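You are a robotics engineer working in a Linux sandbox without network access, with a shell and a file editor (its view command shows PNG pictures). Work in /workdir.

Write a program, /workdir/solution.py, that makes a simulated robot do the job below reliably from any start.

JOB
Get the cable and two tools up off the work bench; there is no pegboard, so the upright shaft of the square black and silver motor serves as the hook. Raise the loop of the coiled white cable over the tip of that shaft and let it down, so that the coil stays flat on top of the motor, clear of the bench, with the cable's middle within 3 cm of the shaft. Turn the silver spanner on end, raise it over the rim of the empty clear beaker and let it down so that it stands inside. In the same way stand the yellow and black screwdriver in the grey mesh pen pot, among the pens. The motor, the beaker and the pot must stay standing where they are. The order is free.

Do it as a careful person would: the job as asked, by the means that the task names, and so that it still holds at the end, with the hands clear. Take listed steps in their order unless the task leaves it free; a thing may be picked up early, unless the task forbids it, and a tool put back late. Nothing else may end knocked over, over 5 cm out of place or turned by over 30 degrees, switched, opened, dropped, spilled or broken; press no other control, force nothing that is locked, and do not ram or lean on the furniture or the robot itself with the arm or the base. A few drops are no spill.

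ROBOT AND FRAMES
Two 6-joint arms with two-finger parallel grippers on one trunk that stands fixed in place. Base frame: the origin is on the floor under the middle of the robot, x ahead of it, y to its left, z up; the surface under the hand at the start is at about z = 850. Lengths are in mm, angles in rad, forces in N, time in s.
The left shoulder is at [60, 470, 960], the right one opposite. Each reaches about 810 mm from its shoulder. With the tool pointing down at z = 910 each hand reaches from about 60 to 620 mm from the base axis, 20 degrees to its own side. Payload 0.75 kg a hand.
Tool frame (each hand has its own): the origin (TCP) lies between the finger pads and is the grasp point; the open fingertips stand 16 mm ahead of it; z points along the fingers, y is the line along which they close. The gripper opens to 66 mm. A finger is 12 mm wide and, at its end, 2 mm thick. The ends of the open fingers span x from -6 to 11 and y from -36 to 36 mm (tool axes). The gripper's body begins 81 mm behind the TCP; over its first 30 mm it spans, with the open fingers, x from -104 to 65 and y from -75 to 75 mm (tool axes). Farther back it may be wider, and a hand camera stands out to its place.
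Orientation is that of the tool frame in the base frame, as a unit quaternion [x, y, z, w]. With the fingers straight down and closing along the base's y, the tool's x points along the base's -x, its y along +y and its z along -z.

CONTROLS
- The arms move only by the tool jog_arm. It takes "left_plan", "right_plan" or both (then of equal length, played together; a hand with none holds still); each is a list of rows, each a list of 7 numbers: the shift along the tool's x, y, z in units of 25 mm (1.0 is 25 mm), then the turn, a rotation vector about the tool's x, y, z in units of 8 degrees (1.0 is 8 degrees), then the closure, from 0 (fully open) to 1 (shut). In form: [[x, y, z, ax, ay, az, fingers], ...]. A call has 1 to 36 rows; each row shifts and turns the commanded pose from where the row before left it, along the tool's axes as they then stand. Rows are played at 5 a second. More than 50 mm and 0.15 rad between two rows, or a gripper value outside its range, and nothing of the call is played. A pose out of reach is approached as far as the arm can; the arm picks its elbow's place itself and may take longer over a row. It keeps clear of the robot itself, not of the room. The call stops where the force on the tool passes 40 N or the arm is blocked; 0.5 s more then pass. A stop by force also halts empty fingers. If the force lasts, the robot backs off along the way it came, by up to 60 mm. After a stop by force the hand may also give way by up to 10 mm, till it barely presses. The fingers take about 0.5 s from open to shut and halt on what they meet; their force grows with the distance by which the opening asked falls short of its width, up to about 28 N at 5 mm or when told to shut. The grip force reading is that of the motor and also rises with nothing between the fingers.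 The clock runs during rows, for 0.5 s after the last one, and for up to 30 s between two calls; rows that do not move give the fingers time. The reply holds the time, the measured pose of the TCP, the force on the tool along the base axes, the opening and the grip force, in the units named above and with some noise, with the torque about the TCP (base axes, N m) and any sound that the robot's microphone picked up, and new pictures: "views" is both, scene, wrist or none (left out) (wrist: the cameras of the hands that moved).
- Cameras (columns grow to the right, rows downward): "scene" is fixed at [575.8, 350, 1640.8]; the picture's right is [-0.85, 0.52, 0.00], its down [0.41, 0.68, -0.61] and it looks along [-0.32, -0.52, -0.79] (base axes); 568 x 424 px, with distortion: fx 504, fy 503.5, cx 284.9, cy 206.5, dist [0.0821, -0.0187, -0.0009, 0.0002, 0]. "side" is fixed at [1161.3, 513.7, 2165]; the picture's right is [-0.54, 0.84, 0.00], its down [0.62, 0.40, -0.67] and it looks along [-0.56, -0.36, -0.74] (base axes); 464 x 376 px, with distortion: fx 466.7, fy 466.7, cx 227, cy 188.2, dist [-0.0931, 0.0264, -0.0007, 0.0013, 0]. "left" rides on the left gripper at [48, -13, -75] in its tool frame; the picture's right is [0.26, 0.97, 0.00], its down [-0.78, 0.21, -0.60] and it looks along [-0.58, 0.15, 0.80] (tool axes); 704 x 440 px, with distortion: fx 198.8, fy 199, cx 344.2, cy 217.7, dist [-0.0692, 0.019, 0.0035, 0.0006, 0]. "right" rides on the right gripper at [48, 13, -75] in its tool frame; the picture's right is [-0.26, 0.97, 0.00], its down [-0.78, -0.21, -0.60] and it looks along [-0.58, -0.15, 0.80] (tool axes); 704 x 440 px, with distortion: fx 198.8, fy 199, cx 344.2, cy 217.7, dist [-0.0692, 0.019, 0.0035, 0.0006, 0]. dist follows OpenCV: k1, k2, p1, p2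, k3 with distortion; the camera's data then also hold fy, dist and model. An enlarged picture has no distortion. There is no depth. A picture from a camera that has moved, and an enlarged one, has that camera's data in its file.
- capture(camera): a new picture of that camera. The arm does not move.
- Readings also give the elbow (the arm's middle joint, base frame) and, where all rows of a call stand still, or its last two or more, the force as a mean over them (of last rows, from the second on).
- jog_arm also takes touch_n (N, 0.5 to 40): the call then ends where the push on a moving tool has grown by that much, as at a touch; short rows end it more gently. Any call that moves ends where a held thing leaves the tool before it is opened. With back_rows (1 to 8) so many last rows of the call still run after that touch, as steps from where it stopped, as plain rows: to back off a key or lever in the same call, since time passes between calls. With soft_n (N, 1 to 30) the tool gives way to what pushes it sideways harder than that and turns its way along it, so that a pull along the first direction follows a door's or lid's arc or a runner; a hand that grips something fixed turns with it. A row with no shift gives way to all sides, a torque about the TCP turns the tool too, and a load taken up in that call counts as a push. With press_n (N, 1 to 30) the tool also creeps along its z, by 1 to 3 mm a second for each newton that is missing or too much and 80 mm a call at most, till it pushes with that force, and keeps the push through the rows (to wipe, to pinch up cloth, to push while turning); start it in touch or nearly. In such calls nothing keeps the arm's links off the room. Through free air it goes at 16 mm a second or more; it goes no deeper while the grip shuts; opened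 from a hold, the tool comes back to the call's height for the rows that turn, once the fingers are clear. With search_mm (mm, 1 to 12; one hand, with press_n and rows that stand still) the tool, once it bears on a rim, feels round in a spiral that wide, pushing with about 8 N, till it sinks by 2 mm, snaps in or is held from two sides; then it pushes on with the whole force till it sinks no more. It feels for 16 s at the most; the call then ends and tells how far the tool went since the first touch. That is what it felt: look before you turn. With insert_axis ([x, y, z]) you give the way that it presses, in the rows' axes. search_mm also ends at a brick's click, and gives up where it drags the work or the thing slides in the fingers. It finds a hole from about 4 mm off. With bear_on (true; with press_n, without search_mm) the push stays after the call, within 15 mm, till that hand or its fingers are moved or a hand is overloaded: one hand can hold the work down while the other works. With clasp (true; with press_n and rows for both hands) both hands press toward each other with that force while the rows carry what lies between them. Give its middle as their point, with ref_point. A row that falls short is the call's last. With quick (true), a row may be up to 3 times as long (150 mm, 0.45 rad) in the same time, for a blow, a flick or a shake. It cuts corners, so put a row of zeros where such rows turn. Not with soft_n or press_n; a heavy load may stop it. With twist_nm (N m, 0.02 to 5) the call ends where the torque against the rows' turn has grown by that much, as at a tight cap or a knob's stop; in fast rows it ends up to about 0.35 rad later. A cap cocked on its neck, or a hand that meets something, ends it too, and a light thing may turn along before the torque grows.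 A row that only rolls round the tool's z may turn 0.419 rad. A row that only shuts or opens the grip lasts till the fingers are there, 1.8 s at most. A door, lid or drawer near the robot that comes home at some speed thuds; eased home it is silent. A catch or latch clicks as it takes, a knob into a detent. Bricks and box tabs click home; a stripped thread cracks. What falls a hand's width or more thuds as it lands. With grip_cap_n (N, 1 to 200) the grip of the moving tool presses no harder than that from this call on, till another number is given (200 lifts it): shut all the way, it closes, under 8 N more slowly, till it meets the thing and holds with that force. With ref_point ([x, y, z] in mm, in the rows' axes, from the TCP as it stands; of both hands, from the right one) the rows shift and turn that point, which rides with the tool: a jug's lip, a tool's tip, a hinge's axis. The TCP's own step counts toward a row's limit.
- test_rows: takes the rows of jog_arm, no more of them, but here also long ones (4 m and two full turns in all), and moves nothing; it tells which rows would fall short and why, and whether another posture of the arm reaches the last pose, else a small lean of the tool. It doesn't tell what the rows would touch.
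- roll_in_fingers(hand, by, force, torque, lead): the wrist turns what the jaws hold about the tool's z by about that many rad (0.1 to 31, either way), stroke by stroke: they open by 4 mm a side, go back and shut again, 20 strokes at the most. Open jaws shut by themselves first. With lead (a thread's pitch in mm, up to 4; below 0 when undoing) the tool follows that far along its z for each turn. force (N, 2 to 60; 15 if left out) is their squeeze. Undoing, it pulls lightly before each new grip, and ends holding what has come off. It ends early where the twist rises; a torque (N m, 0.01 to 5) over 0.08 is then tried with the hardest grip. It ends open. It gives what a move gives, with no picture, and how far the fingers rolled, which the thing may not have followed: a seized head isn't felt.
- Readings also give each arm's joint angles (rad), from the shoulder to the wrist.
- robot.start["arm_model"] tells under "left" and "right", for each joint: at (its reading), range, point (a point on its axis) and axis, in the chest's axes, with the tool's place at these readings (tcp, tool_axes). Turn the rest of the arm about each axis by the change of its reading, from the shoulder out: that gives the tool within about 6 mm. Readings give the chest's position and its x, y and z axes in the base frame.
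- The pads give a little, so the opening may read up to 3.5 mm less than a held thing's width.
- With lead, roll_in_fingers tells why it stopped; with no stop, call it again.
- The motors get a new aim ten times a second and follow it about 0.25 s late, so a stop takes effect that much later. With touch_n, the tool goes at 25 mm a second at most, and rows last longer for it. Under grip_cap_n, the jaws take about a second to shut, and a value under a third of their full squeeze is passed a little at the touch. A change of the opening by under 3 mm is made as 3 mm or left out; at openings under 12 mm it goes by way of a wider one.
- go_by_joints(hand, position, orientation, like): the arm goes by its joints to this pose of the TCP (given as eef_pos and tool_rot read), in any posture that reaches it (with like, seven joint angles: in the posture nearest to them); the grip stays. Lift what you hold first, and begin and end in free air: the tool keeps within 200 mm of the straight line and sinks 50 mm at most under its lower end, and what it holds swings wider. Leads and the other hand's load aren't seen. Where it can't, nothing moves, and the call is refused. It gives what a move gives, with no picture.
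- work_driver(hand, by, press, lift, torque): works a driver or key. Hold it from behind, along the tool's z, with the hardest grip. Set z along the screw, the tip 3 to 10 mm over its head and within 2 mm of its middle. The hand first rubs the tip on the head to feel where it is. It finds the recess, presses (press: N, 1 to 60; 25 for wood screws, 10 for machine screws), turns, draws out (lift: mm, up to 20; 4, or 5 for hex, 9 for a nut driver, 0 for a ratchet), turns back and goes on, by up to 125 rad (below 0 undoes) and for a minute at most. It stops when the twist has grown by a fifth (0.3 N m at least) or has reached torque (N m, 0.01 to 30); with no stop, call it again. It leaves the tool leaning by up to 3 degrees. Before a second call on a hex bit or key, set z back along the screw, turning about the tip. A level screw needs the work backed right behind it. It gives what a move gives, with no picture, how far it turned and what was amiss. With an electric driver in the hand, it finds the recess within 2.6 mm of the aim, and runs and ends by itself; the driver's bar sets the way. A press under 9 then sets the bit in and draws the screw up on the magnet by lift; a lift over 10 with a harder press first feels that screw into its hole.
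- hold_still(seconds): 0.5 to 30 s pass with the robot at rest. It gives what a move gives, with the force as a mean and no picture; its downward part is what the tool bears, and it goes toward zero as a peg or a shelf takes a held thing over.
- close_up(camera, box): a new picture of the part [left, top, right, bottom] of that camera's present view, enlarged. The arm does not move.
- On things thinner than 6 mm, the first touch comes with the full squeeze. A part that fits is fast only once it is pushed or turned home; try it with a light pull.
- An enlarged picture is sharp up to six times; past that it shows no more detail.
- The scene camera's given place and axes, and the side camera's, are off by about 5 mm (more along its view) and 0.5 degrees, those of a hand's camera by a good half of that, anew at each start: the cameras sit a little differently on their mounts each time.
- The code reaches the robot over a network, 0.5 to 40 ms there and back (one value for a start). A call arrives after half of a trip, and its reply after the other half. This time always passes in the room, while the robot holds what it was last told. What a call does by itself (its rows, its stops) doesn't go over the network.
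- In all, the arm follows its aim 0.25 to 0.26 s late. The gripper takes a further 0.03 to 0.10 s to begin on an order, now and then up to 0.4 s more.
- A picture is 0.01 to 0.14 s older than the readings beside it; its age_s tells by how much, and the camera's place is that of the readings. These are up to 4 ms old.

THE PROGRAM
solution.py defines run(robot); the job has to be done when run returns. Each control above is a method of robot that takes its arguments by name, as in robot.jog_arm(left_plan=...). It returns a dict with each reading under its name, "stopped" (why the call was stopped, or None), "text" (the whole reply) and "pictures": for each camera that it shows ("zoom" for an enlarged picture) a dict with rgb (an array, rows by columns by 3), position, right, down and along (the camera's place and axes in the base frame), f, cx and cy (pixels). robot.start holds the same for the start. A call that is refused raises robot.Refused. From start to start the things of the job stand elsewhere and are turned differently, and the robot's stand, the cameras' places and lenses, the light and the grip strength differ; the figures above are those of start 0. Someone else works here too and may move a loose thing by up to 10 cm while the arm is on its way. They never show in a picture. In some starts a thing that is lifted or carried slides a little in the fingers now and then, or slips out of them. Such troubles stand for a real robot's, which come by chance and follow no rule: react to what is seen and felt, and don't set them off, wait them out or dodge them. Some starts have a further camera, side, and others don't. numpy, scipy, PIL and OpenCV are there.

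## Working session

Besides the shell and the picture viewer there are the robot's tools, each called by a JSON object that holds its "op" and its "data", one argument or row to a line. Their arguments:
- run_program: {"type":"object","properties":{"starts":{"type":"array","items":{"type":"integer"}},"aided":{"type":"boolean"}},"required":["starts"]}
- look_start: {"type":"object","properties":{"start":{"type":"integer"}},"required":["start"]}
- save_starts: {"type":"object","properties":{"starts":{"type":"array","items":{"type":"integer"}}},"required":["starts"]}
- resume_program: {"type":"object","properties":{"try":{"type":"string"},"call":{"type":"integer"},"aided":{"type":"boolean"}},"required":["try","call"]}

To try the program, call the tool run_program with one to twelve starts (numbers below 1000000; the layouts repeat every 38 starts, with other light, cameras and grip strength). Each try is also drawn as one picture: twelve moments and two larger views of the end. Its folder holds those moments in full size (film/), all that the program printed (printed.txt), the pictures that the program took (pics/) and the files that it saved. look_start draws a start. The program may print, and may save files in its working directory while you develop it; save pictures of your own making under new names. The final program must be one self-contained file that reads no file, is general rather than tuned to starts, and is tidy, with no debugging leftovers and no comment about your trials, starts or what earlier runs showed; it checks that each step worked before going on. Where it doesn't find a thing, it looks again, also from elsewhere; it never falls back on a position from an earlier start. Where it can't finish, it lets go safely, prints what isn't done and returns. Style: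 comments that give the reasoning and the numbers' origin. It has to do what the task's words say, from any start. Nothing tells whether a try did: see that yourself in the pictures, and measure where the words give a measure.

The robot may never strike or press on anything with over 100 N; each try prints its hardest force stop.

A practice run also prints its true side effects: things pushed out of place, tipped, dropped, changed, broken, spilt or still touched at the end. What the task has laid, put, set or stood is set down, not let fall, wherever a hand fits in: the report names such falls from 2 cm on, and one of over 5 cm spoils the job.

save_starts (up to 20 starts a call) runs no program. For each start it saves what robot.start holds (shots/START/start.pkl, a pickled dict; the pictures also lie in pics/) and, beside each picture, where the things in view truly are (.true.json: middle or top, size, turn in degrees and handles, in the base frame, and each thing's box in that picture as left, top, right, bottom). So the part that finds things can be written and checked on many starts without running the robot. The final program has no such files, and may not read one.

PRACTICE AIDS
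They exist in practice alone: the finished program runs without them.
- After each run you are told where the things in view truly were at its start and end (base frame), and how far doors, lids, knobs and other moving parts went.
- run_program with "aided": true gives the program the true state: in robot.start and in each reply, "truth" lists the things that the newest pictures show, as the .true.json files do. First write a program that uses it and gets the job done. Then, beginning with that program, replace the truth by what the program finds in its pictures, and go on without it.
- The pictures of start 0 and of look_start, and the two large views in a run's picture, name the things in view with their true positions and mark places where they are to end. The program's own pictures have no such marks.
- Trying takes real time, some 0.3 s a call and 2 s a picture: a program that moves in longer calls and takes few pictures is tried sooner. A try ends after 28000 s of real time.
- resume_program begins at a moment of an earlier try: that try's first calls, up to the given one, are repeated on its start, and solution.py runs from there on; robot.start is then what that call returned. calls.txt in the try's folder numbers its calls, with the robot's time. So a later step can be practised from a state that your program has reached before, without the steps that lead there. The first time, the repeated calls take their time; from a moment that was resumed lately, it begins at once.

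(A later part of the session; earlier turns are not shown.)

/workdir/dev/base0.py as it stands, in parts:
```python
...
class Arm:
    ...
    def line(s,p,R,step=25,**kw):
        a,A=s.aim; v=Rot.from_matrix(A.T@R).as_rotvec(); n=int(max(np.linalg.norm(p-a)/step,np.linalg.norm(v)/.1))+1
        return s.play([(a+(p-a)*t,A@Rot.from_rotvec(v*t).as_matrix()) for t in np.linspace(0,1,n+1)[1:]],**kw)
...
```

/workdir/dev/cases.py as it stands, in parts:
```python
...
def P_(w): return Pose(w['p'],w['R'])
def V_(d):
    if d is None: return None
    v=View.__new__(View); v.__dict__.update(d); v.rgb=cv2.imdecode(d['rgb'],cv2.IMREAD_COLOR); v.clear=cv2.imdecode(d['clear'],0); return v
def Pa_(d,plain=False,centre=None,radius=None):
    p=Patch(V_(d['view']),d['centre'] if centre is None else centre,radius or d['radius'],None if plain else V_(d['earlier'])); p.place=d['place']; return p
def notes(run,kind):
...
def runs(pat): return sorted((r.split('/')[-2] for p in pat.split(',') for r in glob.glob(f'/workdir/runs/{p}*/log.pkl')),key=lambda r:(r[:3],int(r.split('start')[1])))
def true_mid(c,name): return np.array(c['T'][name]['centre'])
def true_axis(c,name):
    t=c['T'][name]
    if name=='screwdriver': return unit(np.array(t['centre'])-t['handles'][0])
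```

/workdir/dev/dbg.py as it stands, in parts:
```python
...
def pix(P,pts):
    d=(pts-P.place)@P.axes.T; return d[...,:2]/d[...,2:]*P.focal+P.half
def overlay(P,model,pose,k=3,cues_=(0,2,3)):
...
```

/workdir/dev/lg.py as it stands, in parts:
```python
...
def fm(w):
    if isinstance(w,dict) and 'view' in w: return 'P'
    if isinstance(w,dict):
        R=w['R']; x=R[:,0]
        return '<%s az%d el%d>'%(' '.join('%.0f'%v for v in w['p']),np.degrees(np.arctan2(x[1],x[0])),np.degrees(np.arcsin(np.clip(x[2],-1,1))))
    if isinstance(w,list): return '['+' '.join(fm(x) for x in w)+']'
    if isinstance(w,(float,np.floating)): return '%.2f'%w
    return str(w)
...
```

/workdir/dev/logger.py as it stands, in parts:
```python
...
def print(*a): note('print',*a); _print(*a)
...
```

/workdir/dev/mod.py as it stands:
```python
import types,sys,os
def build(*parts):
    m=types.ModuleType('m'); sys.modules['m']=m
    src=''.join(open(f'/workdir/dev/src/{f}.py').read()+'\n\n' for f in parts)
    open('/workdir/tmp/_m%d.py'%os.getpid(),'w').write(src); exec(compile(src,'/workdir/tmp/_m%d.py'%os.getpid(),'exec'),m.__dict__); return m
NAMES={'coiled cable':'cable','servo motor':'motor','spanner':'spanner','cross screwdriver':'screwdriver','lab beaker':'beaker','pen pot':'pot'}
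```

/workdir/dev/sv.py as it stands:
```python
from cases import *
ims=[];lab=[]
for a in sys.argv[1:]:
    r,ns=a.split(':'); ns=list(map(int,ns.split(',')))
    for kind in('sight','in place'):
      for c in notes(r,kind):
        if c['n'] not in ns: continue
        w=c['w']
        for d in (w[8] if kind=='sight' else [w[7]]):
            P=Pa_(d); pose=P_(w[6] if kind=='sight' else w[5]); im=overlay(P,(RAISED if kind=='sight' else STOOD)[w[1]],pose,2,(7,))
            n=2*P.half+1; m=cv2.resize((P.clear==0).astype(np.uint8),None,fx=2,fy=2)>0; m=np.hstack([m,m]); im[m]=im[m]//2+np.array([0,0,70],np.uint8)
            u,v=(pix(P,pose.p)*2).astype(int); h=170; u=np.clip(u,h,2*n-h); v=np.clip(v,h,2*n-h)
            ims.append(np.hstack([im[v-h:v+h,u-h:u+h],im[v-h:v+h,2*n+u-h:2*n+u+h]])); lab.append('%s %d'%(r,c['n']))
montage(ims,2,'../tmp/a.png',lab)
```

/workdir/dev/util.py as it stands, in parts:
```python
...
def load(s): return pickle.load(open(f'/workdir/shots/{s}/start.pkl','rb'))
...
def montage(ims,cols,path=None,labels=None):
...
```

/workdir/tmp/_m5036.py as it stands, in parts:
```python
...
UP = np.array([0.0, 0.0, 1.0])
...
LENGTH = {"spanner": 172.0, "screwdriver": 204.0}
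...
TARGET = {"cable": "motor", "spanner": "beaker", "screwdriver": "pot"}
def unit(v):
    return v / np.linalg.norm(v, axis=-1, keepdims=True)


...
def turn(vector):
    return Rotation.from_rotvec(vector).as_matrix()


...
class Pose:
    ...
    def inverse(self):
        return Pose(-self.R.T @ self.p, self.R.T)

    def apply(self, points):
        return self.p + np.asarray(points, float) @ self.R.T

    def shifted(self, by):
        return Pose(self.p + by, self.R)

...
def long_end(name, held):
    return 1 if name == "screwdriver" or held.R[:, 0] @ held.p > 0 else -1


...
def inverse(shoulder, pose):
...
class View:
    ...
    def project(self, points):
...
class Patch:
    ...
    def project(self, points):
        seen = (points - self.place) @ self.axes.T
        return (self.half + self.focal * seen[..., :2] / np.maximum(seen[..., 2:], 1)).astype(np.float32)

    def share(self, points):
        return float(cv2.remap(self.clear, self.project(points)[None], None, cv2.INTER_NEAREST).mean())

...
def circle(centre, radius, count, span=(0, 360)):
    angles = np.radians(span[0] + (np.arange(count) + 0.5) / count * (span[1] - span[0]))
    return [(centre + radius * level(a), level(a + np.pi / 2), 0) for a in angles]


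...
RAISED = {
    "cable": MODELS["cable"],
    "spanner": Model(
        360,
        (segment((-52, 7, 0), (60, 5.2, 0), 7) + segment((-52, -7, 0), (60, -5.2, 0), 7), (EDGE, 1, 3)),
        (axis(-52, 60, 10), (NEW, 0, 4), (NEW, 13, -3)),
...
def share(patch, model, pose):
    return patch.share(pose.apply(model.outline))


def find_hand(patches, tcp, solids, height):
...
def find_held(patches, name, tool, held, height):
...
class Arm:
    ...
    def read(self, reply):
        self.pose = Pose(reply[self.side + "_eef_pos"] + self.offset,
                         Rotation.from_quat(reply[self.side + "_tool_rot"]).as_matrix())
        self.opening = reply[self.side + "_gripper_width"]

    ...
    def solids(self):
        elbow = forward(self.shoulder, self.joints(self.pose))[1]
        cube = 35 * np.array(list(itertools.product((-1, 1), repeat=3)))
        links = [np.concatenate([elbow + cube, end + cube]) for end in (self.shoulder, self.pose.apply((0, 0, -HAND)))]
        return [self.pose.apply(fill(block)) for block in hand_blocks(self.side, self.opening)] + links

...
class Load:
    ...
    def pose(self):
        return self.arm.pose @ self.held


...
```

```bash
cd /workdir/dev; cat dbg.py sg2.py; ls ../runs | tr '\n' ' '; python - <<'E'
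from cases import *
c=notes('011_start32','sight')
for x in c:
    if x['w'][1]!='cable': print(x['n'],x['T'][x['w'][1]])
E
```

```text
import numpy as np, cv2
from m import *
def pix(P,pts):
    d=(pts-P.place)@P.axes.T; return d[...,:2]/d[...,2:]*P.focal+P.half
def overlay(P,model,pose,k=3,cues_=(0,2,3)):
    im=cv2.resize(np.clip((np.exp(P.log)-12)*1.2,0,255).astype(np.uint8),None,fx=k,fy=k,interpolation=cv2.INTER_CUBIC); 
    if model is not None:
        pts=pose.apply(model.points); t=model.tangents@pose.R.T; ac=unit(np.cross(t,pts-P.place)+1e-9); pts=pts+model.offsets[:,None]*ac+model.lifts[:,None]*np.cross(t,ac)
        for (u,v),c,w in zip(pix(P,pts),model.cues,model.weights):
            if c==1: continue
            col=(0,255,0) if c==0 else ((255,0,0) if w>0 else (0,80,255))
            cv2.circle(im,(int((u+.5)*k),int((v+.5)*k)),1,col,-1)
    n=2*P.half+1; out=[im]
    for c in cues_:
        f=P.cues[c*n:(c+1)*n]
        if c==0:
            g=P.cues[n:2*n]; x=cv2.cvtColor(np.dstack([(np.degrees(np.arctan2(g,f))%360)/2,np.full_like(f,255),255*np.hypot(f,g)]).astype(np.uint8),cv2.COLOR_HSV2RGB)
        else: x=np.dstack([((f+1)*127.5).astype(np.uint8)]*3)
        out.append(cv2.resize(x,None,fx=k,fy=k,interpolation=cv2.INTER_NEAREST))
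    return np.hstack(out)
from sg import *
import multiprocessing as mp, time
def views(d):
    v,e=V_(d['view']),V_(d['earlier']); v.clear[:]=255
    n,lab=cv2.connectedComponents((e.clear==0).astype(np.uint8)); ghost=np.zeros_like(e.clear)
    for k in range(1,n):
        m=lab==k
        if m.mean()<.25: ghost[m]=255
    ghost=cv2.dilate(ghost,np.ones((7,7),np.uint8))
    e.rgb=np.where(ghost[...,None]>0,cv2.medianBlur(e.rgb,121),e.rgb); e.clear[ghost>0]=255
    return v,e
def mk(d,v,e,solids=None):
    if solids is not None:
        sk=v.place-d['place']; v.clear[:]=255
        for s in solids:
            px=v.project(s+sk); px=px[px[:,0]>-1e4]
            if len(px)>2: cv2.fillConvexPoly(v.clear,cv2.convexHull(px.astype(np.int32)),0)
    p=Patch(v,d['centre'],d['radius'],e); p.place=d['place']; return p
def hand_offset(patches,tcp,solids,height,nb=5,ringw=9,doubt=.05):
    moves=grid((48,48,height),(2,2,4)); total=-doubt*((moves/(48,48,20))**2).sum(1)
    for P in patches:
        inner=silh(P,solids[:nb]); ring=cv2.dilate(inner,cv2.getStructuringElement(cv2.MORPH_ELLIPSE,(2*ringw+1,)*2))>silh(P,solids)
        n=2*P.half+1; new=2*P.cues[NEW*n:]-P.clear
        k=(inner/max(inner.sum(),1)-ring/max(ring.sum(),1)).astype(np.float32)/2
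        resp=cv2.matchTemplate(np.pad(new,80),k,cv2.TM_CCORR)
        total=total+cv2.remap(resp,(80+pix(P,tcp+moves)-pix(P,tcp)).astype(np.float32)[None],None,cv2.INTER_LINEAR)[0]
    return total.max(),moves[total.argmax()]
def slipped(patches,name,tool,held,height,win=8,slide=20,pd=.1):
    model=RAISED[name]; hinge=Pose(np.array([0,0,16-REST[name]]),np.eye(3)); best=(-9,None,0)
    sl=np.arange(-slide,slide+1,5.); g=grid((win,win,0),(4,4,1))
    for pivot,swing in itertools.product(np.radians(np.arange(-72,73,4)),np.radians((-6,-3,0,3,6))):
        pose=tool@hinge@Pose(np.zeros(3),rot_z(swing)@rot_y(pivot))@hinge.inverse()@held
        if name!='cable':
            tip,top=(tool.inverse()@pose).apply(tool_ends(name,held))
            if unit(tip-top)[2]<-.6: continue
        ax=pose.R[:,0] if name!='cable' else tool.R[:,0]
        mv=(sl[:,None,None]*ax+g).reshape(-1,3)
        sc=sum(P.score(model,pose.R,pose.p+mv) for P in patches)-pd*abs(pivot)-.02*((sl[:,None]/slide)**2+(g**2).sum(1)/win**2).ravel()
        if sc.max()>best[0]: best=(sc.max(),pose.shifted(mv[sc.argmax()]),pivot)
    s,p=fit(patches,model,best[1],(5,5,height),(.06,.06,.06 if name!='cable' else .2),3.0)
    return s,p,best[2]
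def one(a):
    r,i,opt=a; c=notes(r,'sight')[i]; w=c['w']; name=w[1]; arm=setup(c); held=arm.pose.inverse()@P_(w[5]); t0=time.time()
    ds=w[8][:opt.get('ncam',2)]; ve=[views(d) for d in ds]; Ps=[mk(d,*x) for d,x in zip(ds,ve)]
    two=len(Ps)>1 and not w[9]
    hs,off=hand_offset(Ps,arm.pose.p,arm.solids(),opt.get('hz',16)*two,**opt.get('h',{}))
    arm.pose=arm.pose.shifted(off); arm.shoulder=arm.shoulder+off
    Ps=[mk(d,*x,arm.solids()) for d,x in zip(ds,ve)]
    s,seen,piv=slipped(Ps,name,arm.pose,held,opt.get('tz',6)*two,**opt.get('s',{})); vis=sum(share(P,RAISED[name],seen) for P in Ps)
    def err(seen):
        mid=seen.apply((21.5*(name=='cable'),0,0)); e=(mid-w[7]['p']*(1,1,0))-(true_mid(c,name)-true_mid(c,TARGET[name])*(1,1,0)); a=true_axis(c,name)
        if a is not None: et=e+102*(seen.R[:,0]-a)
        else: et=e
        return np.hypot(*et[:2]),et[2]
    im=None
    if opt.get('im'):
        P=Ps[0]; im=overlay(P,RAISED[name],seen,1,()).copy()
        for sl in arm.solids()[:8]: cv2.polylines(im,[cv2.convexHull(np.round(pix(P,sl)).astype(np.int32))],True,(255,255,0),1)
        u,v=pix(P,(seen.p+arm.pose.p)/2).astype(int); h=105; im=np.pad(im,((h,h),(h,h),(0,0)))[v:v+2*h,u:u+2*h]
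    return dict(r=r,n=c['n'],name=name,rest=w[9],nv=len(Ps),hs=hs/len(Ps),off=off,s=s/max(vis,1e-3),vis=vis,piv=np.degrees(piv),e=err(seen),old=err(P_(w[6])),im=im,t=time.time()-t0)
def go(opt,pat='009',names=TARGET):
    jobs=[(r,i,opt) for r in runs(pat) for i,c in enumerate(notes(r,'sight')) if c['w'][1] in names]
    with mp.Pool(2) as p: return p.map(one,jobs)
def table(R):
    for name in TARGET:
        for rest in (False,True):
            X=[x for x in R if x['name']==name and x['rest']==rest]
            if X: print(name,rest,' | '.join('%s/%d h%.2f %.2f v%.1f p%d e%.0f(%.0f) z%.0f'%(x['r'][9:],x['n'],x['hs'],x['s'],x['vis'],x['piv'],x['e'][0],x['old'][0],x['e'][1]) for x in X))
def summ(R):
    return '  '.join('%s%s %.1f/%.0f/%.0f z%.1f'%(name[:2],'r'*rest,*np.percentile([x['e'][0] for x in X],(50,90,100)),np.sqrt(np.mean([x['e'][1]**2 for x in X]))) for name in TARGET for rest in (False,True) for X in [[x for x in R if x['name']==name and x['rest']==rest]] if X)
if __name__=='__main__':
    R=go(dict(im=1)); table(R); print(summ(R),np.mean([x['t'] for x in R]))
    X=[x for x in R if x['name']=='spanner']; montage([x['im'] for x in X],7,'../tmp/a.png',['%s %d'%(x['r'][9:],x['n']) for x in X])
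003_start0 004_start3 004_start5 005_start14 005_start7 006_start1 006_start2 008_start1 008_start12 008_start4 008_start6 009_start14 009_start18 009_start2 009_start21 009_start24 009_start25 009_start27 009_start3 009_start32 009_start33 009_start34 009_start9 010_start2 011_start10 011_start12 011_start14 011_start2 011_start22 011_start26 011_start31 011_start32 011_start34 011_start36 011_start4 011_start5 120 {'name': 'spanner', 'centre': [416.0, -308.0, 1065.0], 'size': [174.0, 30.0, 9.0], 'yaw': -26.0, 'tilt': 85, 'foot_top_z': [978.0, 1152.0], 'handles': [[416.0, -308.0, 1066.0]], 'n': 120}
123 {'name': 'spanner', 'centre': [401.0, -289.0, 1049.0], 'size': [174.0, 30.0, 9.0], 'yaw': -20.0, 'tilt': 83, 'foot_top_z': [962.0, 1137.0], 'handles': [[401.0, -289.0, 1050.0]], 'n': 123}
132 {'name': 'spanner', 'centre': [401.0, -283.0, 941.0], 'size': [174.0, 30.0, 9.0], 'yaw': -107.0, 'tilt': 89, 'foot_top_z': [853.0, 1028.0], 'handles': [[400.0, -284.0, 941.0]], 'n': 132}
137 {'name': 'spanner', 'centre': [414.0, -286.0, 1087.0], 'size': [174.0, 30.0, 9.0], 'yaw': 171.0, 'tilt': 104, 'foot_top_z': [1000.0, 1173.0], 'handles': [[413.0, -287.0, 1087.0]], 'n': 137}
140 {'name': 'spanner', 'centre': [417.0, -286.0, 1105.0], 'size': [174.0, 30.0, 9.0], 'yaw': 166.0, 'tilt': 114, 'foot_top_z': [1023.0, 1187.0], 'handles': [[416.0, -286.0, 1105.0]], 'n': 140}
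152 {'name': 'spanner', 'centre': [414.0, -285.0, 1111.0], 'size': [174.0, 30.0, 9.0], 'yaw': 168.0, 'tilt': 114, 'foot_top_z': [1029.0, 1193.0], 'handles': [[414.0, -285.0, 1111.0]], 'n': 152}
196 {'name': 'cross screwdriver', 'centre': [399.0, -23.0, 1109.0], 'size': [204.0, 34.0, 31.0], 'yaw': 28.0, 'tilt': 86, 'foot_top_z': [1005.0, 1213.0], 'handles': [[392.0, -27.0, 1165.0]], 'n': 196}
199 {'name': 'cross screwdriver', 'centre': [415.0, -14.0, 1102.0], 'size': [204.0, 34.0, 31.0], 'yaw': 93.0, 'tilt': 77, 'foot_top_z': [999.0, 1205.0], 'handles': [[416.0, -27.0, 1157.0]], 'n': 199}
203 {'name': 'cross screwdriver', 'centre': [403.0, -13.0, 1109.0], 'size': [204.0, 34.0, 31.0], 'yaw': 79.0, 'tilt': 78, 'foot_top_z': [1006.0, 1213.0], 'handles': [[401.0, -25.0, 1164.0]], 'n': 203}
212 {'name': 'cross screwdriver', 'centre': [402.0, -18.0, 956.0], 'size': [204.0, 34.0, 31.0], 'yaw': 66.0, 'tilt': 81, 'foot_top_z': [852.0, 1060.0], 'handles': [[398.0, -27.0, 1012.0]], 'n': 212}
```

```bash
cd /workdir/dev; cat > sg3.py <<'E'
from cases import *
import multiprocessing as mp, time, types
from util import load
S0=load(0)
def mkarm(c,pose):
    side=min(('left','right'),key=lambda s:np.linalg.norm(c['W'][s][1]-pose.p))
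    a=Arm(types.SimpleNamespace(start=S0),side); a.pose=pose; a.opening=c['W'][side][0]; a.shoulder=a.shoulder+pose.p-c['W'][side][1]; return a
def cases(pat):
    out=[]
    for r in runs(pat):
        H={c['n']:c for c in notes(r,'hand')}; first={}; shuts=[c['n'] for c in notes(r,'shut')]
        for i,c in enumerate(notes(r,'sight')):
            if c['w'][1]=='cable': continue
            key=max(n for n in shuts if n<c['n']); first.setdefault(key,i); out.append((r,i,first[key]))
    return out
def one(a):
    r,i,i0,cams,fn,opt=a; A=notes(r,'sight'); c=A[i]; w=c['w']; name=w[1]; h=[x for x in notes(r,'hand') if x['n']==c['n']][0]['w']
    w0=A[i0]['w']; grip=P_(w0[10]).inverse()@P_(w0[5]); held=P_(w[10]).inverse()@P_(w[5]); rest=w[9]
    if len(w[8])!=len(h[5]) or max(cams)>=len(w[8]) or (len(cams)==1 and False): return None
    tool=P_(h[7])
    if len(cams)==1 and not rest:
        side=min(('left','right'),key=lambda s:np.linalg.norm(c['W'][s][1]-tool.p)); tool=Pose(np.array([*tool.p[:2],c['W'][side][1][2]]),tool.R)
    arm=mkarm(c,tool); two=len(cams)>1 and not rest
    hs,off=find_hand([Pa_(h[5][k]) for k in cams],arm.pose.p,arm.solids(),16*two); tool=tool.shifted(off)
    Ps=[Pa_(w[8][k]) for k in cams]; t0=time.time()
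    s,seen=fn(Ps,name,tool,grip,held,two,rest,**opt); vis=sum(share(P,RAISED[name],seen) for P in Ps)
    e=(seen.p-w[7]['p']*(1,1,0))-(true_mid(c,name)-true_mid(c,TARGET[name])*(1,1,0)); ax=true_axis(c,name)
    if ax is not None: d=102*(seen.R[:,0]-ax); ang=np.degrees(np.arccos(min(1,seen.R[:,0]@ax)))
    else:
        n=seen.R[:,2]; t=np.radians(c['T'][name]['tilt']); da=t-np.arccos(n[2]); ang=np.degrees(abs(da))
        d=86*long_end(name,grip)*(seen.R[:,0]-turn(da*unit(np.cross(UP,n)))@seen.R[:,0])
    g=tool@grip; tp=np.degrees(np.arccos(min(1,g.R[:,0]@ax))) if ax is not None else abs(c['T'][name]['tilt']-np.degrees(np.arccos(g.R[2,2])))
    return dict(r=r,n=c['n'],name=name,rest=rest,cams=cams,s=s/max(vis,.4),e=np.hypot(*(e+d)[:2]),ec=np.hypot(*e[:2]),z=(e+d)[2],ang=ang,tp=tp,t=time.time()-t0,seen=seen,i=i)
def old(Ps,name,tool,grip,held,two,rest): return find_held(Ps,name,tool,held,6*two)
def go(fn,opt={},pat='010,011',camsets=((0,),(1,),(0,1))):
    jobs=[(*x,cams,fn,opt) for x in cases(pat) for cams in camsets]
    with mp.Pool(2) as p: return [x for x in p.map(one,jobs) if x]
def summ(R):
    for name in LENGTH:
        print(name[:2],'  '.join('%s%d: n%d e %.0f/%.0f/%.0f c%.0f/%.0f a%.0f/%.0f'%('r' if rest else 'h',k,len(X),*np.percentile([x['e'] for x in X],(50,90,100)),*np.percentile([x['ec'] for x in X],(50,100)),*np.percentile([x['ang'] for x in X],(90,100))) for rest in (False,True) for k in (1,2) for X in [[x for x in R if x['name']==name and x['rest']==rest and len(x['cams'])==k]] if X))
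def worst(R,lim=16): print(' | '.join('%s/%d%s %s%s s%.2f e%.0f z%.0f a%.0f tp%.0f'%(x['r'][9:],x['n'],'r'*x['rest'],x['name'][:2],''.join(map(str,x['cams'])),x['s'],x['e'],x['z'],x['ang'],x['tp']) for x in R if x['e']>lim))
if __name__=='__main__':
    R=go(old); summ(R); worst(R); print(np.mean([x['t'] for x in R]))
    for name in LENGTH: print(name,'true pivots',sorted(round(x['tp']) for x in R if x['name']==name and x['cams']==(0,)))
E
time python sg3.py
```

```text
sp h1: n46 e 8/43/85 c5/29 a27/59  h2: n20 e 4/29/84 c3/10 a18/58  r1: n20 e 8/37/49 c5/19 a19/24  r2: n9 e 5/9/18 c3/6 a5/13
sc h1: n32 e 17/26/30 c8/21 a7/8  h2: n16 e 12/14/15 c4/11 a6/7  r1: n24 e 15/35/78 c8/39 a11/24  r2: n12 e 14/19/22 c5/10 a8/8
2/89 sp0 s0.49 e83 z-11 a59 tp22 | 2/89 sp1 s0.78 e85 z-7 a58 tp22 | 2/89 sp01 s0.60 e84 z-5 a58 tp22 | 2/92 sp0 s0.73 e27 z-17 a17 tp53 | 2/92 sp1 s0.69 e33 z-0 a22 tp53 | 2/92 sp01 s0.70 e29 z-19 a18 tp53 | 2/134 sp0 s0.77 e33 z-22 a20 tp25 | 2/134 sp1 s0.82 e27 z-4 a17 tp25 | 2/134 sp01 s0.71 e30 z-5 a19 tp25 | 2/138 sp0 s0.73 e18 z-0 a13 tp18 | 2/138 sp1 s0.81 e18 z6 a12 tp18 | 2/138 sp01 s0.62 e18 z-5 a12 tp18 | 2/145r sp0 s0.65 e23 z-20 a15 tp18 | 2/145r sp01 s0.54 e18 z-20 a13 tp18 | 2/210r sc1 s0.50 e24 z-9 a9 tp2 | 4/145r sc0 s0.32 e43 z-12 a5 tp5 | 4/145r sc1 s0.42 e22 z3 a8 tp5 | 4/145r sc01 s0.41 e19 z4 a6 tp5 | 5/78 sp0 s0.81 e19 z-36 a5 tp4 | 5/88r sp0 s0.64 e17 z8 a5 tp3 | 5/134r sc0 s0.44 e22 z7 a9 tp3 | 5/134r sc01 s0.37 e17 z2 a8 tp3 | 10/151 sc0 s0.62 e20 z31 a3 tp4 | 10/151 sc1 s0.87 e23 z16 a4 tp4 | 10/159r sc0 s0.26 e32 z-5 a11 tp3 | 10/159r sc1 s0.42 e37 z14 a11 tp3 | 12/130 sc0 s0.76 e21 z13 a8 tp2 | 12/130 sc1 s0.80 e21 z16 a4 tp2 | 12/137r sc0 s0.51 e22 z7 a9 tp2 | 14/70r sp0 s1.42 e37 z0 a19 tp2 | 14/101 sc0 s0.90 e27 z19 a4 tp3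 | 22/106r sp0 s0.66 e49 z-6 a20 tp2 | 22/138 sc0 s0.76 e21 z16 a5 tp4 | 22/138 sc1 s0.81 e17 z11 a5 tp4 | 22/147r sc0 s0.59 e78 z28 a24 tp4 | 22/147r sc01 s0.36 e22 z5 a8 tp4 | 26/89 sp0 s0.88 e19 z5 a0 tp7 | 26/92 sp0 s0.87 e16 z5 a0 tp7 | 26/133 sc0 s0.75 e30 z24 a5 tp4 | 26/137 sc0 s0.81 e26 z15 a7 tp5 | 26/137 sc1 s0.81 e22 z16 a6 tp5 | 26/145r sc1 s0.50 e27 z13 a9 tp5 | 31/122 sc0 s0.89 e19 z8 a7 tp3 | 31/122 sc1 s0.87 e26 z13 a7 tp3 | 32/132r sp0 s0.65 e38 z-8 a24 tp4 | 32/137 sp0 s0.54 e53 z-33 a32 tp3 | 32/140 sp0 s0.72 e60 z-43 a37 tp3 | 32/152 sp0 s0.70 e73 z-35 a42 tp1 | 32/196 sc0 s0.85 e19 z17 a4 tp4 | 32/199 sc1 s0.86 e28 z16 a6 tp3 | 32/203 sc0 s0.79 e18 z7 a7 tp3 | 32/203 sc1 s0.79 e17 z7 a5 tp3 | 32/212r sc1 s0.48 e21 z6 a9 tp4 | 36/91 sp0 s0.73 e28 z-17 a9 tp2 | 36/198 sc0 s0.73 e23 z20 a5 tp1 | 36/207r sc1 s0.57 e18 z8 a5 tp1
0.11634427875113887
spanner true pivots [0, 1, 1, 1, 1, 1, 2, 2, 2, 2, 2, 2, 2, 2, 3, 3, 3, 3, 3, 3, 3, 4, 4, 5, 5, 7, 7, 7, 7, 8, 9, 10, 18, 18, 22, 25, 53]
screwdriver true pivots [0, 1, 1, 2, 2, 2, 2, 3, 3, 3, 3, 3, 3, 3, 3, 3, 4, 4, 4, 4, 4, 4, 4, 4, 5, 5, 5, 5]
real	0m37.853s
user	1m4.519s
sys	0m8.573s
```

```bash
cd /workdir/dev; python - <<'E'
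from cases import *
for r in ('011_start2','011_start4'):
  c=notes(r,'lookout')
  for x in c:
    if x['w'][1]=='screwdriver': print(x['n'],x['T'][x['w'][1]])
for x in notes('011_start2','sight'):
    if x['w'][1]=='spanner': print(x['n'],fm(x['w'][5]),fm(x['w'][6]),'%.0f %.0f'%tuple(np.degrees(np.arccos([x['w'][5]['R'][2,2],x['w'][6]['R'][2,2]]))),x['T']['spanner'])
E
python sv.py 011_start2:89,92,134,145
```

```text
161 {'name': 'cross screwdriver', 'centre': [348.0, 276.0, 865.0], 'size': [204.0, 34.0, 31.0], 'yaw': -131.0, 'tilt': 0, 'foot_top_z': [850.0, 881.0], 'handles': [[385.0, 319.0, 865.0]], 'n': 161}
179 {'name': 'cross screwdriver', 'centre': [367.0, 226.0, 865.0], 'size': [204.0, 34.0, 31.0], 'yaw': -130.0, 'tilt': 0, 'foot_top_z': [850.0, 881.0], 'handles': [[403.0, 270.0, 865.0]], 'n': 179}
115 {'name': 'cross screwdriver', 'centre': [420.0, 138.0, 865.0], 'size': [204.0, 34.0, 31.0], 'yaw': -141.0, 'tilt': 0, 'foot_top_z': [850.0, 881.0], 'handles': [[464.0, 174.0, 865.0]], 'n': 115}
89 <554 -159 1077 az158 el-82> <580 -164 1075 az-13 el-62> 82 118 {'name': 'spanner', 'centre': [580.0, -168.0, 1079.0], 'size': [174.0, 30.0, 9.0], 'yaw': 170.0, 'tilt': 60, 'foot_top_z': [1002.0, 1157.0], 'handles': [[580.0, -167.0, 1080.0]], 'n': 89}
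92 <549 -160 1050 az-161 el-81> <546 -170 1040 az-145 el-80> 81 81 {'name': 'spanner', 'centre': [551.0, -176.0, 1059.0], 'size': [174.0, 30.0, 9.0], 'yaw': 22.0, 'tilt': 99, 'foot_top_z': [972.0, 1146.0], 'handles': [[551.0, -175.0, 1060.0]], 'n': 92}
129 <555 -148 1076 az177 el-82> <556 -149 1070 az69 el-89> 82 90 {'name': 'spanner', 'centre': [557.0, -152.0, 1072.0], 'size': [174.0, 30.0, 9.0], 'yaw': -74.0, 'tilt': 90, 'foot_top_z': [985.0, 1159.0], 'handles': [[557.0, -151.0, 1073.0]], 'n': 129}
134 <553 -168 1066 az179 el-82> <552 -178 1064 az147 el-77> 82 80 {'name': 'spanner', 'centre': [554.0, -172.0, 1070.0], 'size': [174.0, 30.0, 9.0], 'yaw': -2.0, 'tilt': 99, 'foot_top_z': [983.0, 1156.0], 'handles': [[554.0, -171.0, 1071.0]], 'n': 134}
138 <551 -167 1076 az175 el-82> <550 -162 1074 az140 el-80> 83 83 {'name': 'spanner', 'centre': [552.0, -160.0, 1080.0], 'size': [174.0, 30.0, 9.0], 'yaw': 48.0, 'tilt': 95, 'foot_top_z': [992.0, 1168.0], 'handles': [[552.0, -159.0, 1081.0]], 'n': 138}
145 <557 -158 939 az179 el-83> <554 -159 919 az167 el-83> 83 83 {'name': 'spanner', 'centre': [555.0, -154.0, 939.0], 'size': [174.0, 30.0, 9.0], 'yaw': 67.0, 'tilt': 96, 'foot_top_z': [851.0, 1027.0], 'handles': [[555.0, -154.0, 940.0]], 'n': 145}
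```

View /workdir/tmp/a.png

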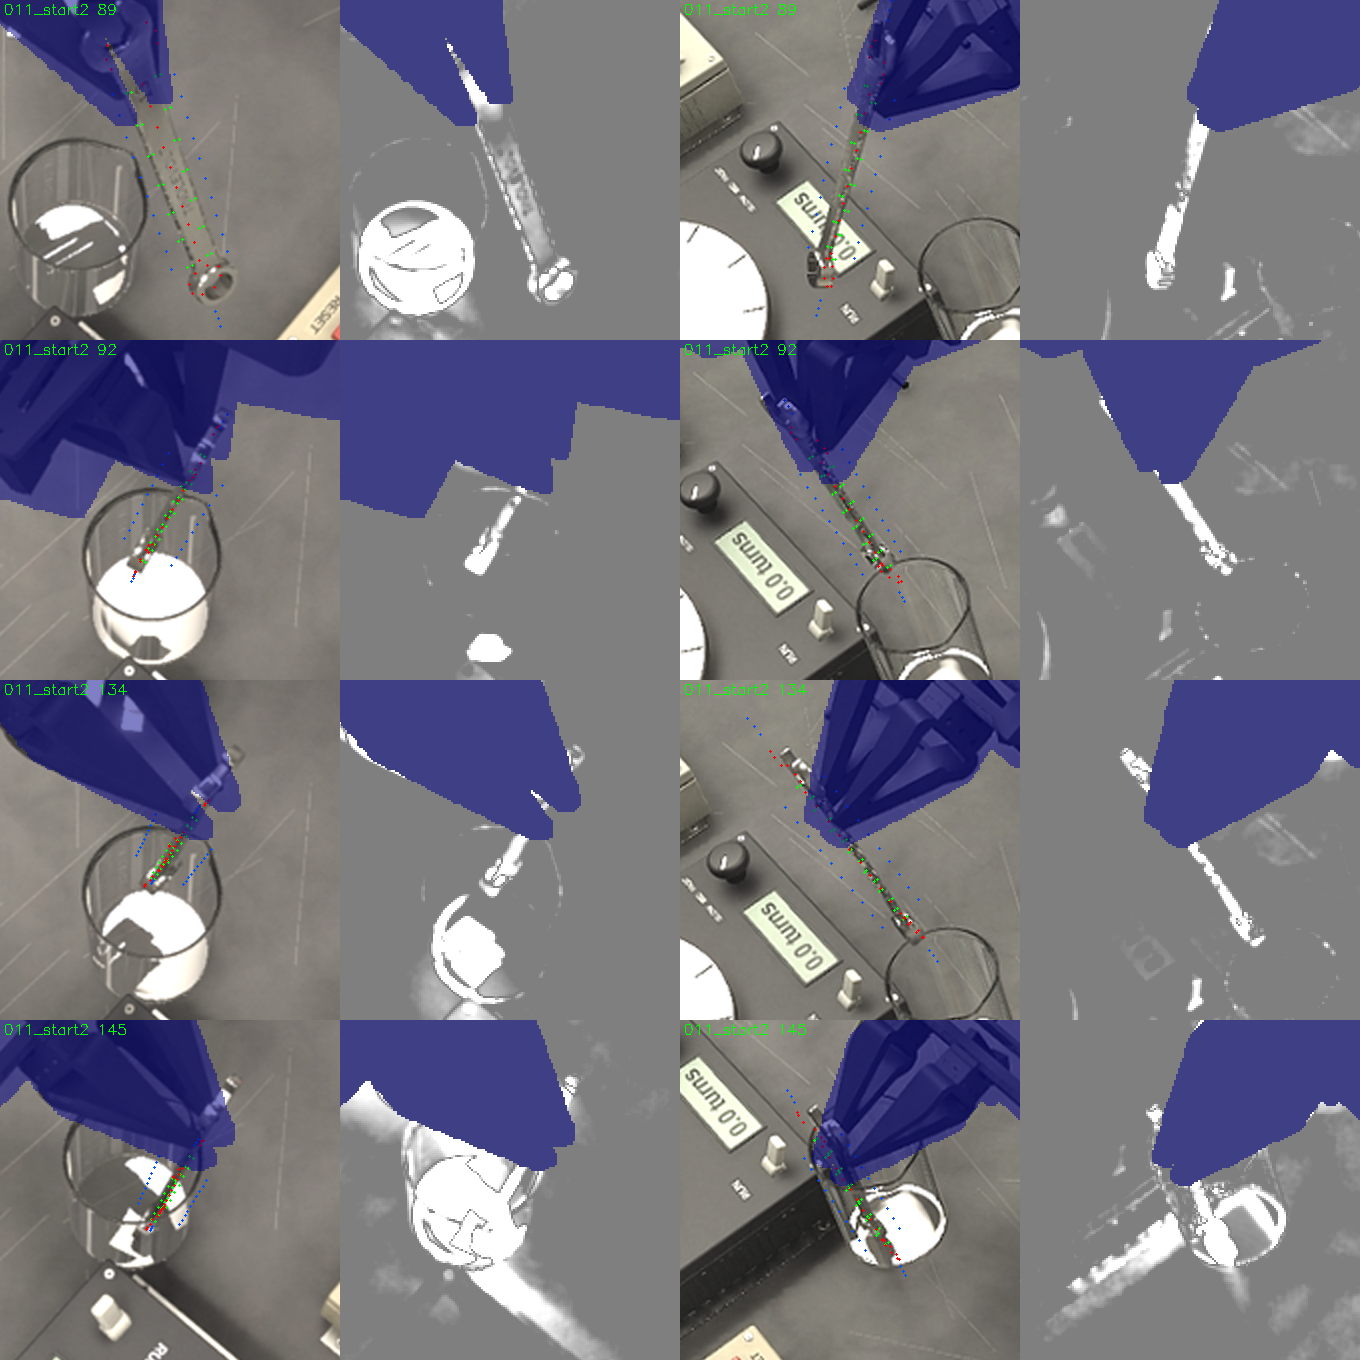

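```bash
cd /workdir/dev; python - <<'E'
import re
s=open('sg3.py').read()
s=s.replace("n=seen.R[:,2]; t=np.radians(c['T'][name]['tilt']);","n=seen.R[:,2]; t=np.radians(tilt);").replace("abs(c['T'][name]['tilt']-np","abs(tilt-np")
s=s.replace("    tool=P_(h[7])\n","    tool=P_(h[7]); tilt=c['T'][name]['tilt']\n    if [x for x in notes(r,'shut') if x['n']<c['n']][-1]['T'][name]['tilt']>90: tilt=180-tilt\n")
s=s.replace("seen=seen,i=i)","seen=seen,i=i,ev=e@seen.R,dv=d@seen.R,gv=None if ax is None else (g.R[:,0]-ax)@seen.R*102)")
open('sg3.py','w').write(s)
E
python - <<'E'
from sg3 import *
R=go(old,camsets=((0,1),))
for x in R:
    if x['name']=='screwdriver': print(x['r'],x['n'],x['rest'],'%.2f'%x['s'],x['ev'],x['dv'],x['gv'])
E
python sv.py 011_start12:130 011_start31:122 011_start22:147 011_start10:159
```

```text
011_start2 194 False 0.68 [-9.4 -1.1 -4.2] [ 0.3  4.1 -6.2] [-0.3 -3.7  1.2]
011_start2 198 False 0.65 [-7.8 -2.4 -2.9] [ 0.1  0.2 -3.9] [-0.2 -4.3  1.5]
011_start2 210 True 0.41 [-5.5 -7.4 -2.3] [ 0.3 -7.9  2.9] [ 0.2 -2.3  2. ]
011_start4 137 False 0.82 [-8.2 -0.3 -2.9] [ 0.7  6.5 -9.8] [ 0.6  3.5 -7.5]
011_start4 145 True 0.41 [-6.5  5.3 -7.3] [  0.5  -0.2 -10.3] [ 0.4  3.7 -8.1]
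011_start5 126 False 0.72 [-5.7 -2.1 -2.9] [ 0.4  4.2 -8.2] [0.  6.4 0.4]
011_start5 134 True 0.37 [-4.7  0.2 -2. ] [  1.1   9.8 -10.9] [ 0.6  5.8 -1.8]
011_start10 151 False 0.73 [-7.1 -2.3 -2.6] [ 0.2 -4.  -5.9] [-0.6  6.3  1.9]
011_start10 159 True 0.29 [-3.1  0.8 -2.4] [  0.8  -3.4 -12.6] [-0.7  5.6  2.5]
011_start12 130 False 0.76 [-7.3  1.5 -4.1] [ 0.4  3.5 -8. ] [-0.4 -3.1  2.3]
011_start12 137 True 0.45 [-11.8  -3.1  -0.7] [ 0.1 -3.4  3.3] [ 0.1 -2.7  1.7]
011_start14 101 False 0.80 [-5.3  0.1 -2. ] [ 0.3 -0.8 -7.4] [-0.3 -5.7  2.2]
011_start14 109 True 0.47 [-4.2 -1.2 -1.6] [ 0.4 -4.2 -8.1] [ 0.  -5.3  0.6]
011_start22 138 False 0.78 [-7.  -2.4 -4.5] [ 0.4 -1.7 -9. ] [-0.2 -6.5  0.6]
011_start22 147 True 0.36 [-4.  -6.  -6.5] [  0.9 -12.5  -5.1] [ 0.4 -6.1  2.2]
011_start26 133 False 0.76 [-8.8  0.2 -3.7] [ 0.1 -0.3 -4.7] [-0.3 -5.5  3.2]
011_start26 137 False 0.77 [-7.9  0.9 -2.9] [ 0.4  1.5 -9.1] [-0.9 -8.2  4. ]
011_start26 145 True 0.45 [-10.9   0.7  -4.4] [ 0.   0.7 -2.1] [-0.5 -8.3  2.6]
011_start31 122 False 0.86 [-5.5 -0.  -3. ] [  0.6  -3.4 -10.8] [ 0.   4.5 -2.7]
011_start31 134 True 0.50 [-5.6  2.1 -3.7] [  0.5  -0.1 -10.1] [ 0.1  5.6 -3.4]
011_start32 196 False 0.79 [-4.6 -1.5 -2.4] [ 0.2  0.  -6.6] [-0.5  5.3  4.4]
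011_start32 199 False 0.79 [-4.9 -0.2 -1.9] [  0.5  -2.8 -10.1] [-0.5  4.8  2.6]
011_start32 203 False 0.75 [-2.8 -2.8 -1. ] [ 0.3 -1.4 -8. ] [-0.5  4.7  3. ]
011_start32 212 True 0.54 [-7.7 -0.7 -3.6] [ 0.4 -0.3 -9.4] [-0.8  5.   5.5]
011_start34 127 False 0.72 [-4.9 -2.5 -4.9] [ 0.4  0.9 -8.9] [ 0.1  0.  -0.8]
011_start34 136 True 0.51 [-10.8  -0.8  -4.7] [ 0.1  0.3 -5.3] [ 0.1  2.2 -4.5]
011_start36 198 False 0.71 [-13.3   1.9  -9.9] [ 0.  -1.4 -2.6] [-0.1  0.4  2.5]
011_start36 207 True 0.50 [-10.    1.7  -3.1] [ 0.   1.2 -1.8] [ 0.   1.4 -0.5]
```

View /workdir/tmp/a.png

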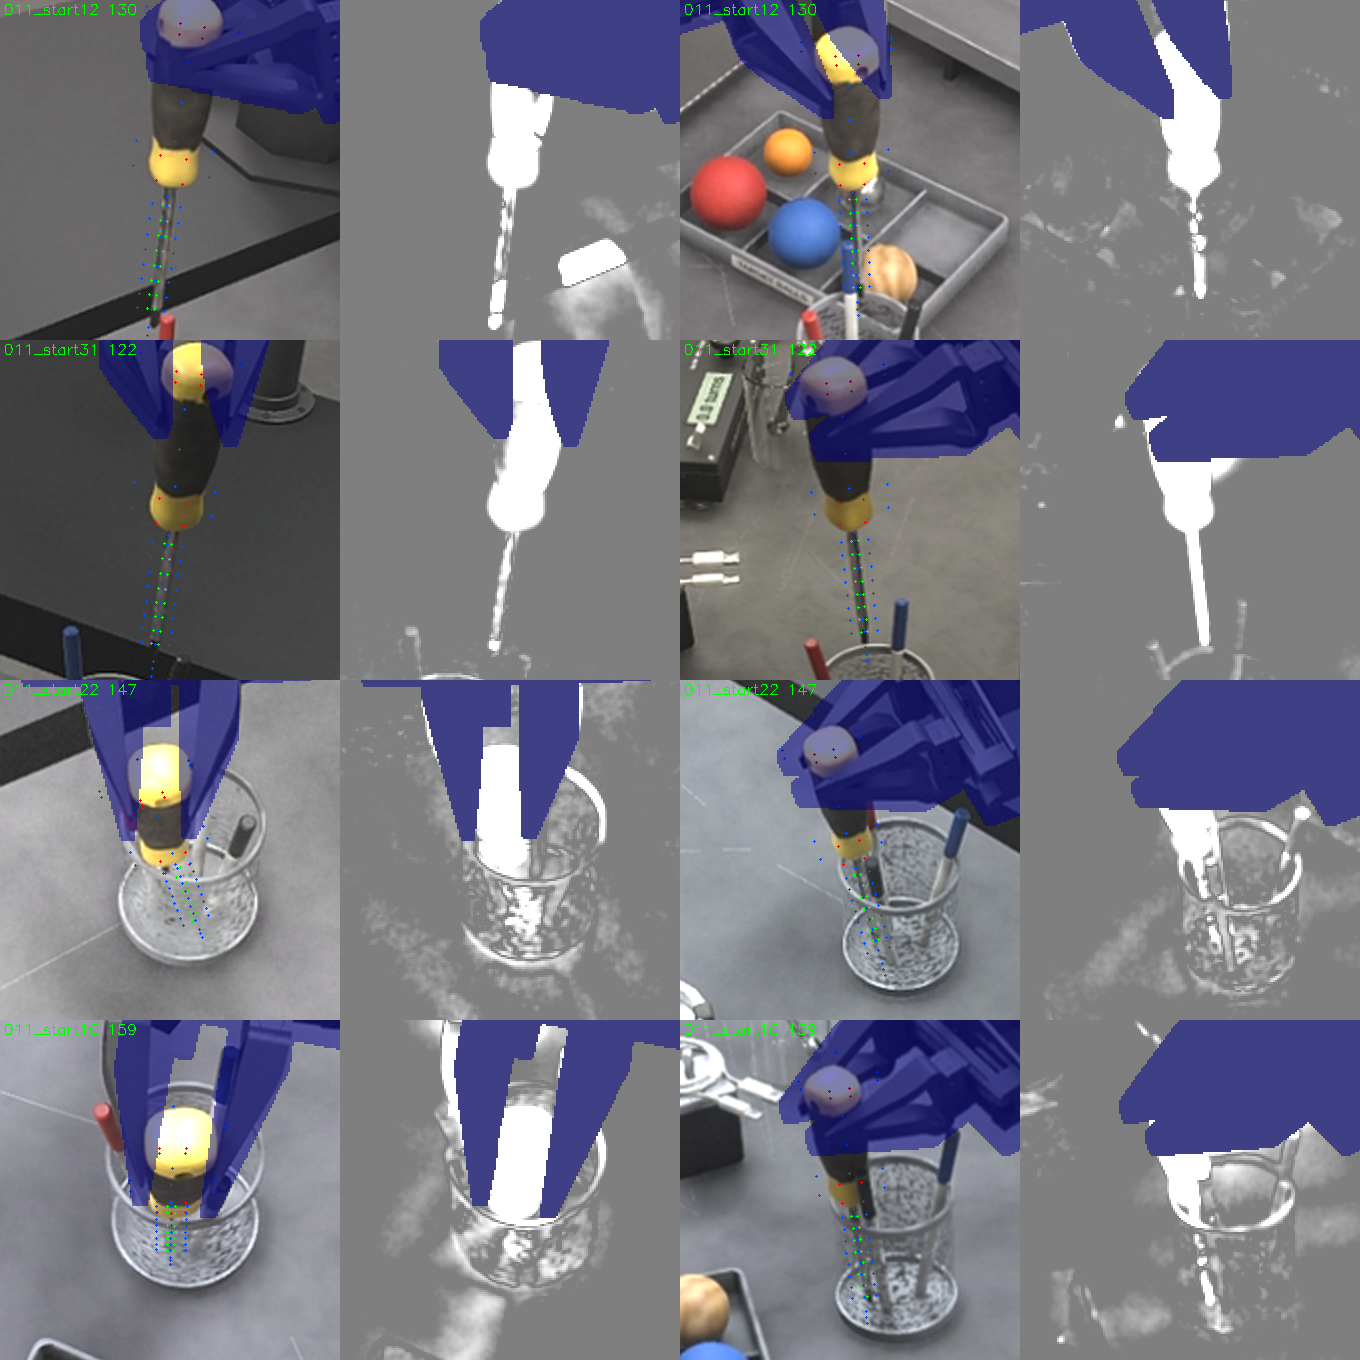

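```bash
cd /workdir/dev; python - <<'E'
from cases import *
ims=[]
for r in ('011_start31','011_start12','011_start5','011_start22'):
    c=[x for x in notes(r,'lookout') if x['w'][1]=='screwdriver'][-1]; w=c['w']; V=V_(w[5]['view']); pose=P_(w[4][0][1])
    xs,ys=np.meshgrid(np.arange(-125,125,.25),np.arange(-30,30,.25)); pts=pose.apply(np.stack([xs,ys,0*xs],-1))
    im=cv2.remap(V.rgb,V.project(pts).astype(np.float32),None,cv2.INTER_CUBIC)
    for x in range(-120,121,10): cv2.line(im,((x+125)*4,0),((x+125)*4,40 if x%50==0 else 15),(255,0,0),1)
    print(r,pose.inverse().apply(V.place))
    ims.append(im)
montage(ims,1,'../tmp/a.png')
E
```

```text
011_start31 [  4.9 -33.  243.8]
011_start12 [  9.9 -32.6 243.5]
011_start5 [ 48.2   6.6 236.8]
011_start22 [ 68.6  12.5 233.2]
```

View /workdir/tmp/a.png

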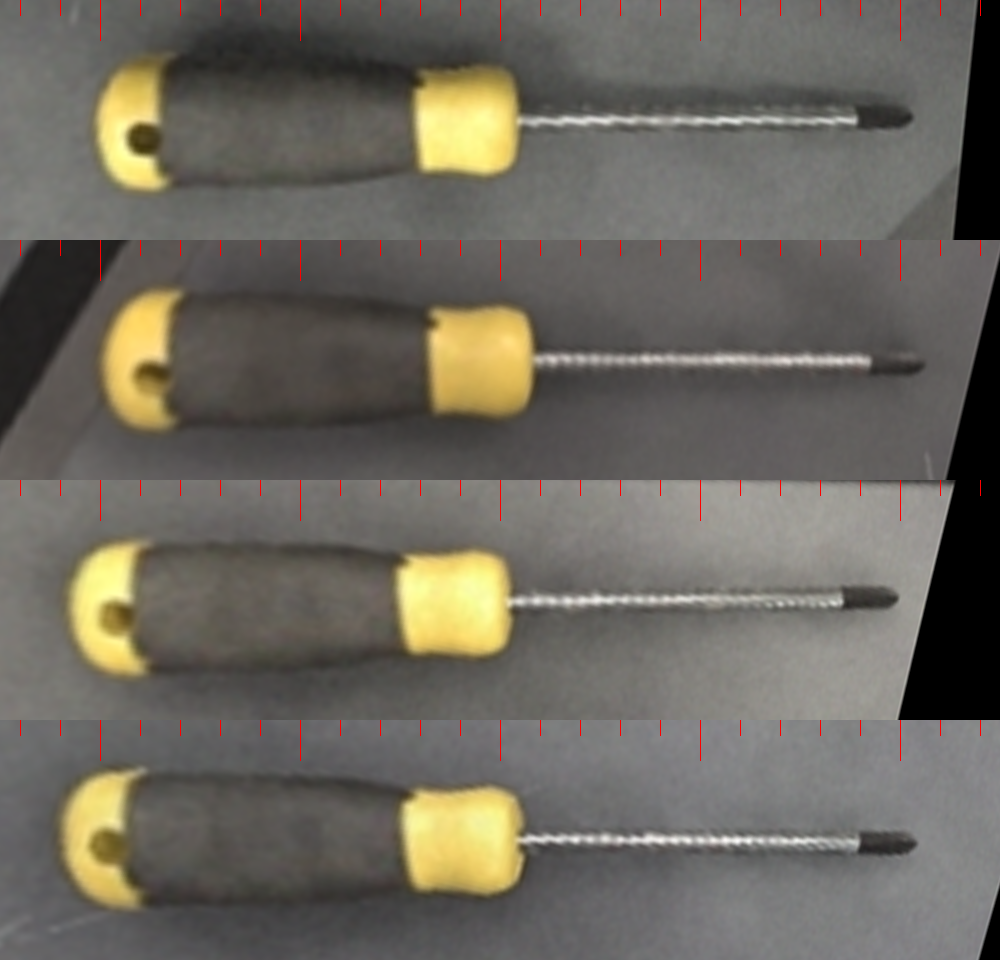

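```bash
cd /workdir/dev; python - <<'E'
from cases import *
ims=[]
for r,n in (('011_start31',122),('011_start12',130),('011_start22',138),('011_start34',127)):
    c=[x for x in notes(r,'sight') if x['n']==n][0]; w=c['w']; seen=P_(w[6]); off=(w[7]['p']-true_mid(c,'pot'))*(1,1,0)
    ax=true_axis(c,'screwdriver'); mid=true_mid(c,'screwdriver')+off; print(c['T']['screwdriver'],c['T']['pot']['centre'],seen.p-off,seen.R[:,0]*100,ax*100,seen.R[:,2]*100)
    for d in w[8]:
        P=Pa_(d); k=3; im=overlay(P,None,None,k,()).copy()
        for pts,col in ((mid+np.outer((-102,-57,0,102),ax),(255,0,0)),(seen.apply(np.outer((-102,-57,0,102),(1,0,0))),(0,255,0))):
            for u,v in pix(P,pts): cv2.circle(im,(int((u+.5)*k),int((v+.5)*k)),3,col,-1)
        u,v=(pix(P,seen.p)*k).astype(int); ims.append(np.pad(im,((280,280),(150,150),(0,0)))[v:v+560,u:u+300])
montage(ims,4,'../tmp/a.png')
E
```

```text
{'name': 'cross screwdriver', 'centre': [375.0, 122.0, 1112.0], 'size': [204.0, 34.0, 31.0], 'yaw': -138.0, 'tilt': 83, 'foot_top_z': [1008.0, 1215.0], 'handles': [[381.0, 128.0, 1167.0]], 'n': 122} [370.0, 99.0, 899.0] [ 377.6  124.  1117.4] [ -4.8  -1.5 -99.9] [-10.8 -10.8 -98.8] [-77.2 -63.3   4.6]
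{'name': 'cross screwdriver', 'centre': [365.0, 29.0, 1112.0], 'size': [204.0, 34.0, 31.0], 'yaw': 28.0, 'tilt': 85, 'foot_top_z': [1008.0, 1216.0], 'handles': [[360.0, 26.0, 1168.0]], 'n': 130} [390.0, 43.0, 899.0] [ 362.    25.6 1119.2] [  3.1  -0.9 -99.9] [  8.9   5.3 -99.5] [32.8 94.5  0.1]
{'name': 'cross screwdriver', 'centre': [364.0, 41.0, 1101.0], 'size': [204.0, 34.0, 31.0], 'yaw': 137.0, 'tilt': 85, 'foot_top_z': [997.0, 1204.0], 'handles': [[369.0, 37.0, 1157.0]], 'n': 138} [350.0, 72.0, 899.0] [ 369.1   40.6 1108. ] [ -0.4   4.2 -99.9] [ -8.9   7.1 -99.4] [-86.6  49.9   2.4]
{'name': 'cross screwdriver', 'centre': [501.0, -75.0, 1110.0], 'size': [204.0, 34.0, 31.0], 'yaw': 178.0, 'tilt': 84, 'foot_top_z': [1006.0, 1214.0], 'handles': [[509.0, -75.0, 1166.0]], 'n': 127} [483.0, -65.0, 899.0] [ 506.7  -73.5 1114.5] [ -5.8  -2.8 -99.8] [-14.1   0.  -99. ] [-97.4  22.3   5.1]
```

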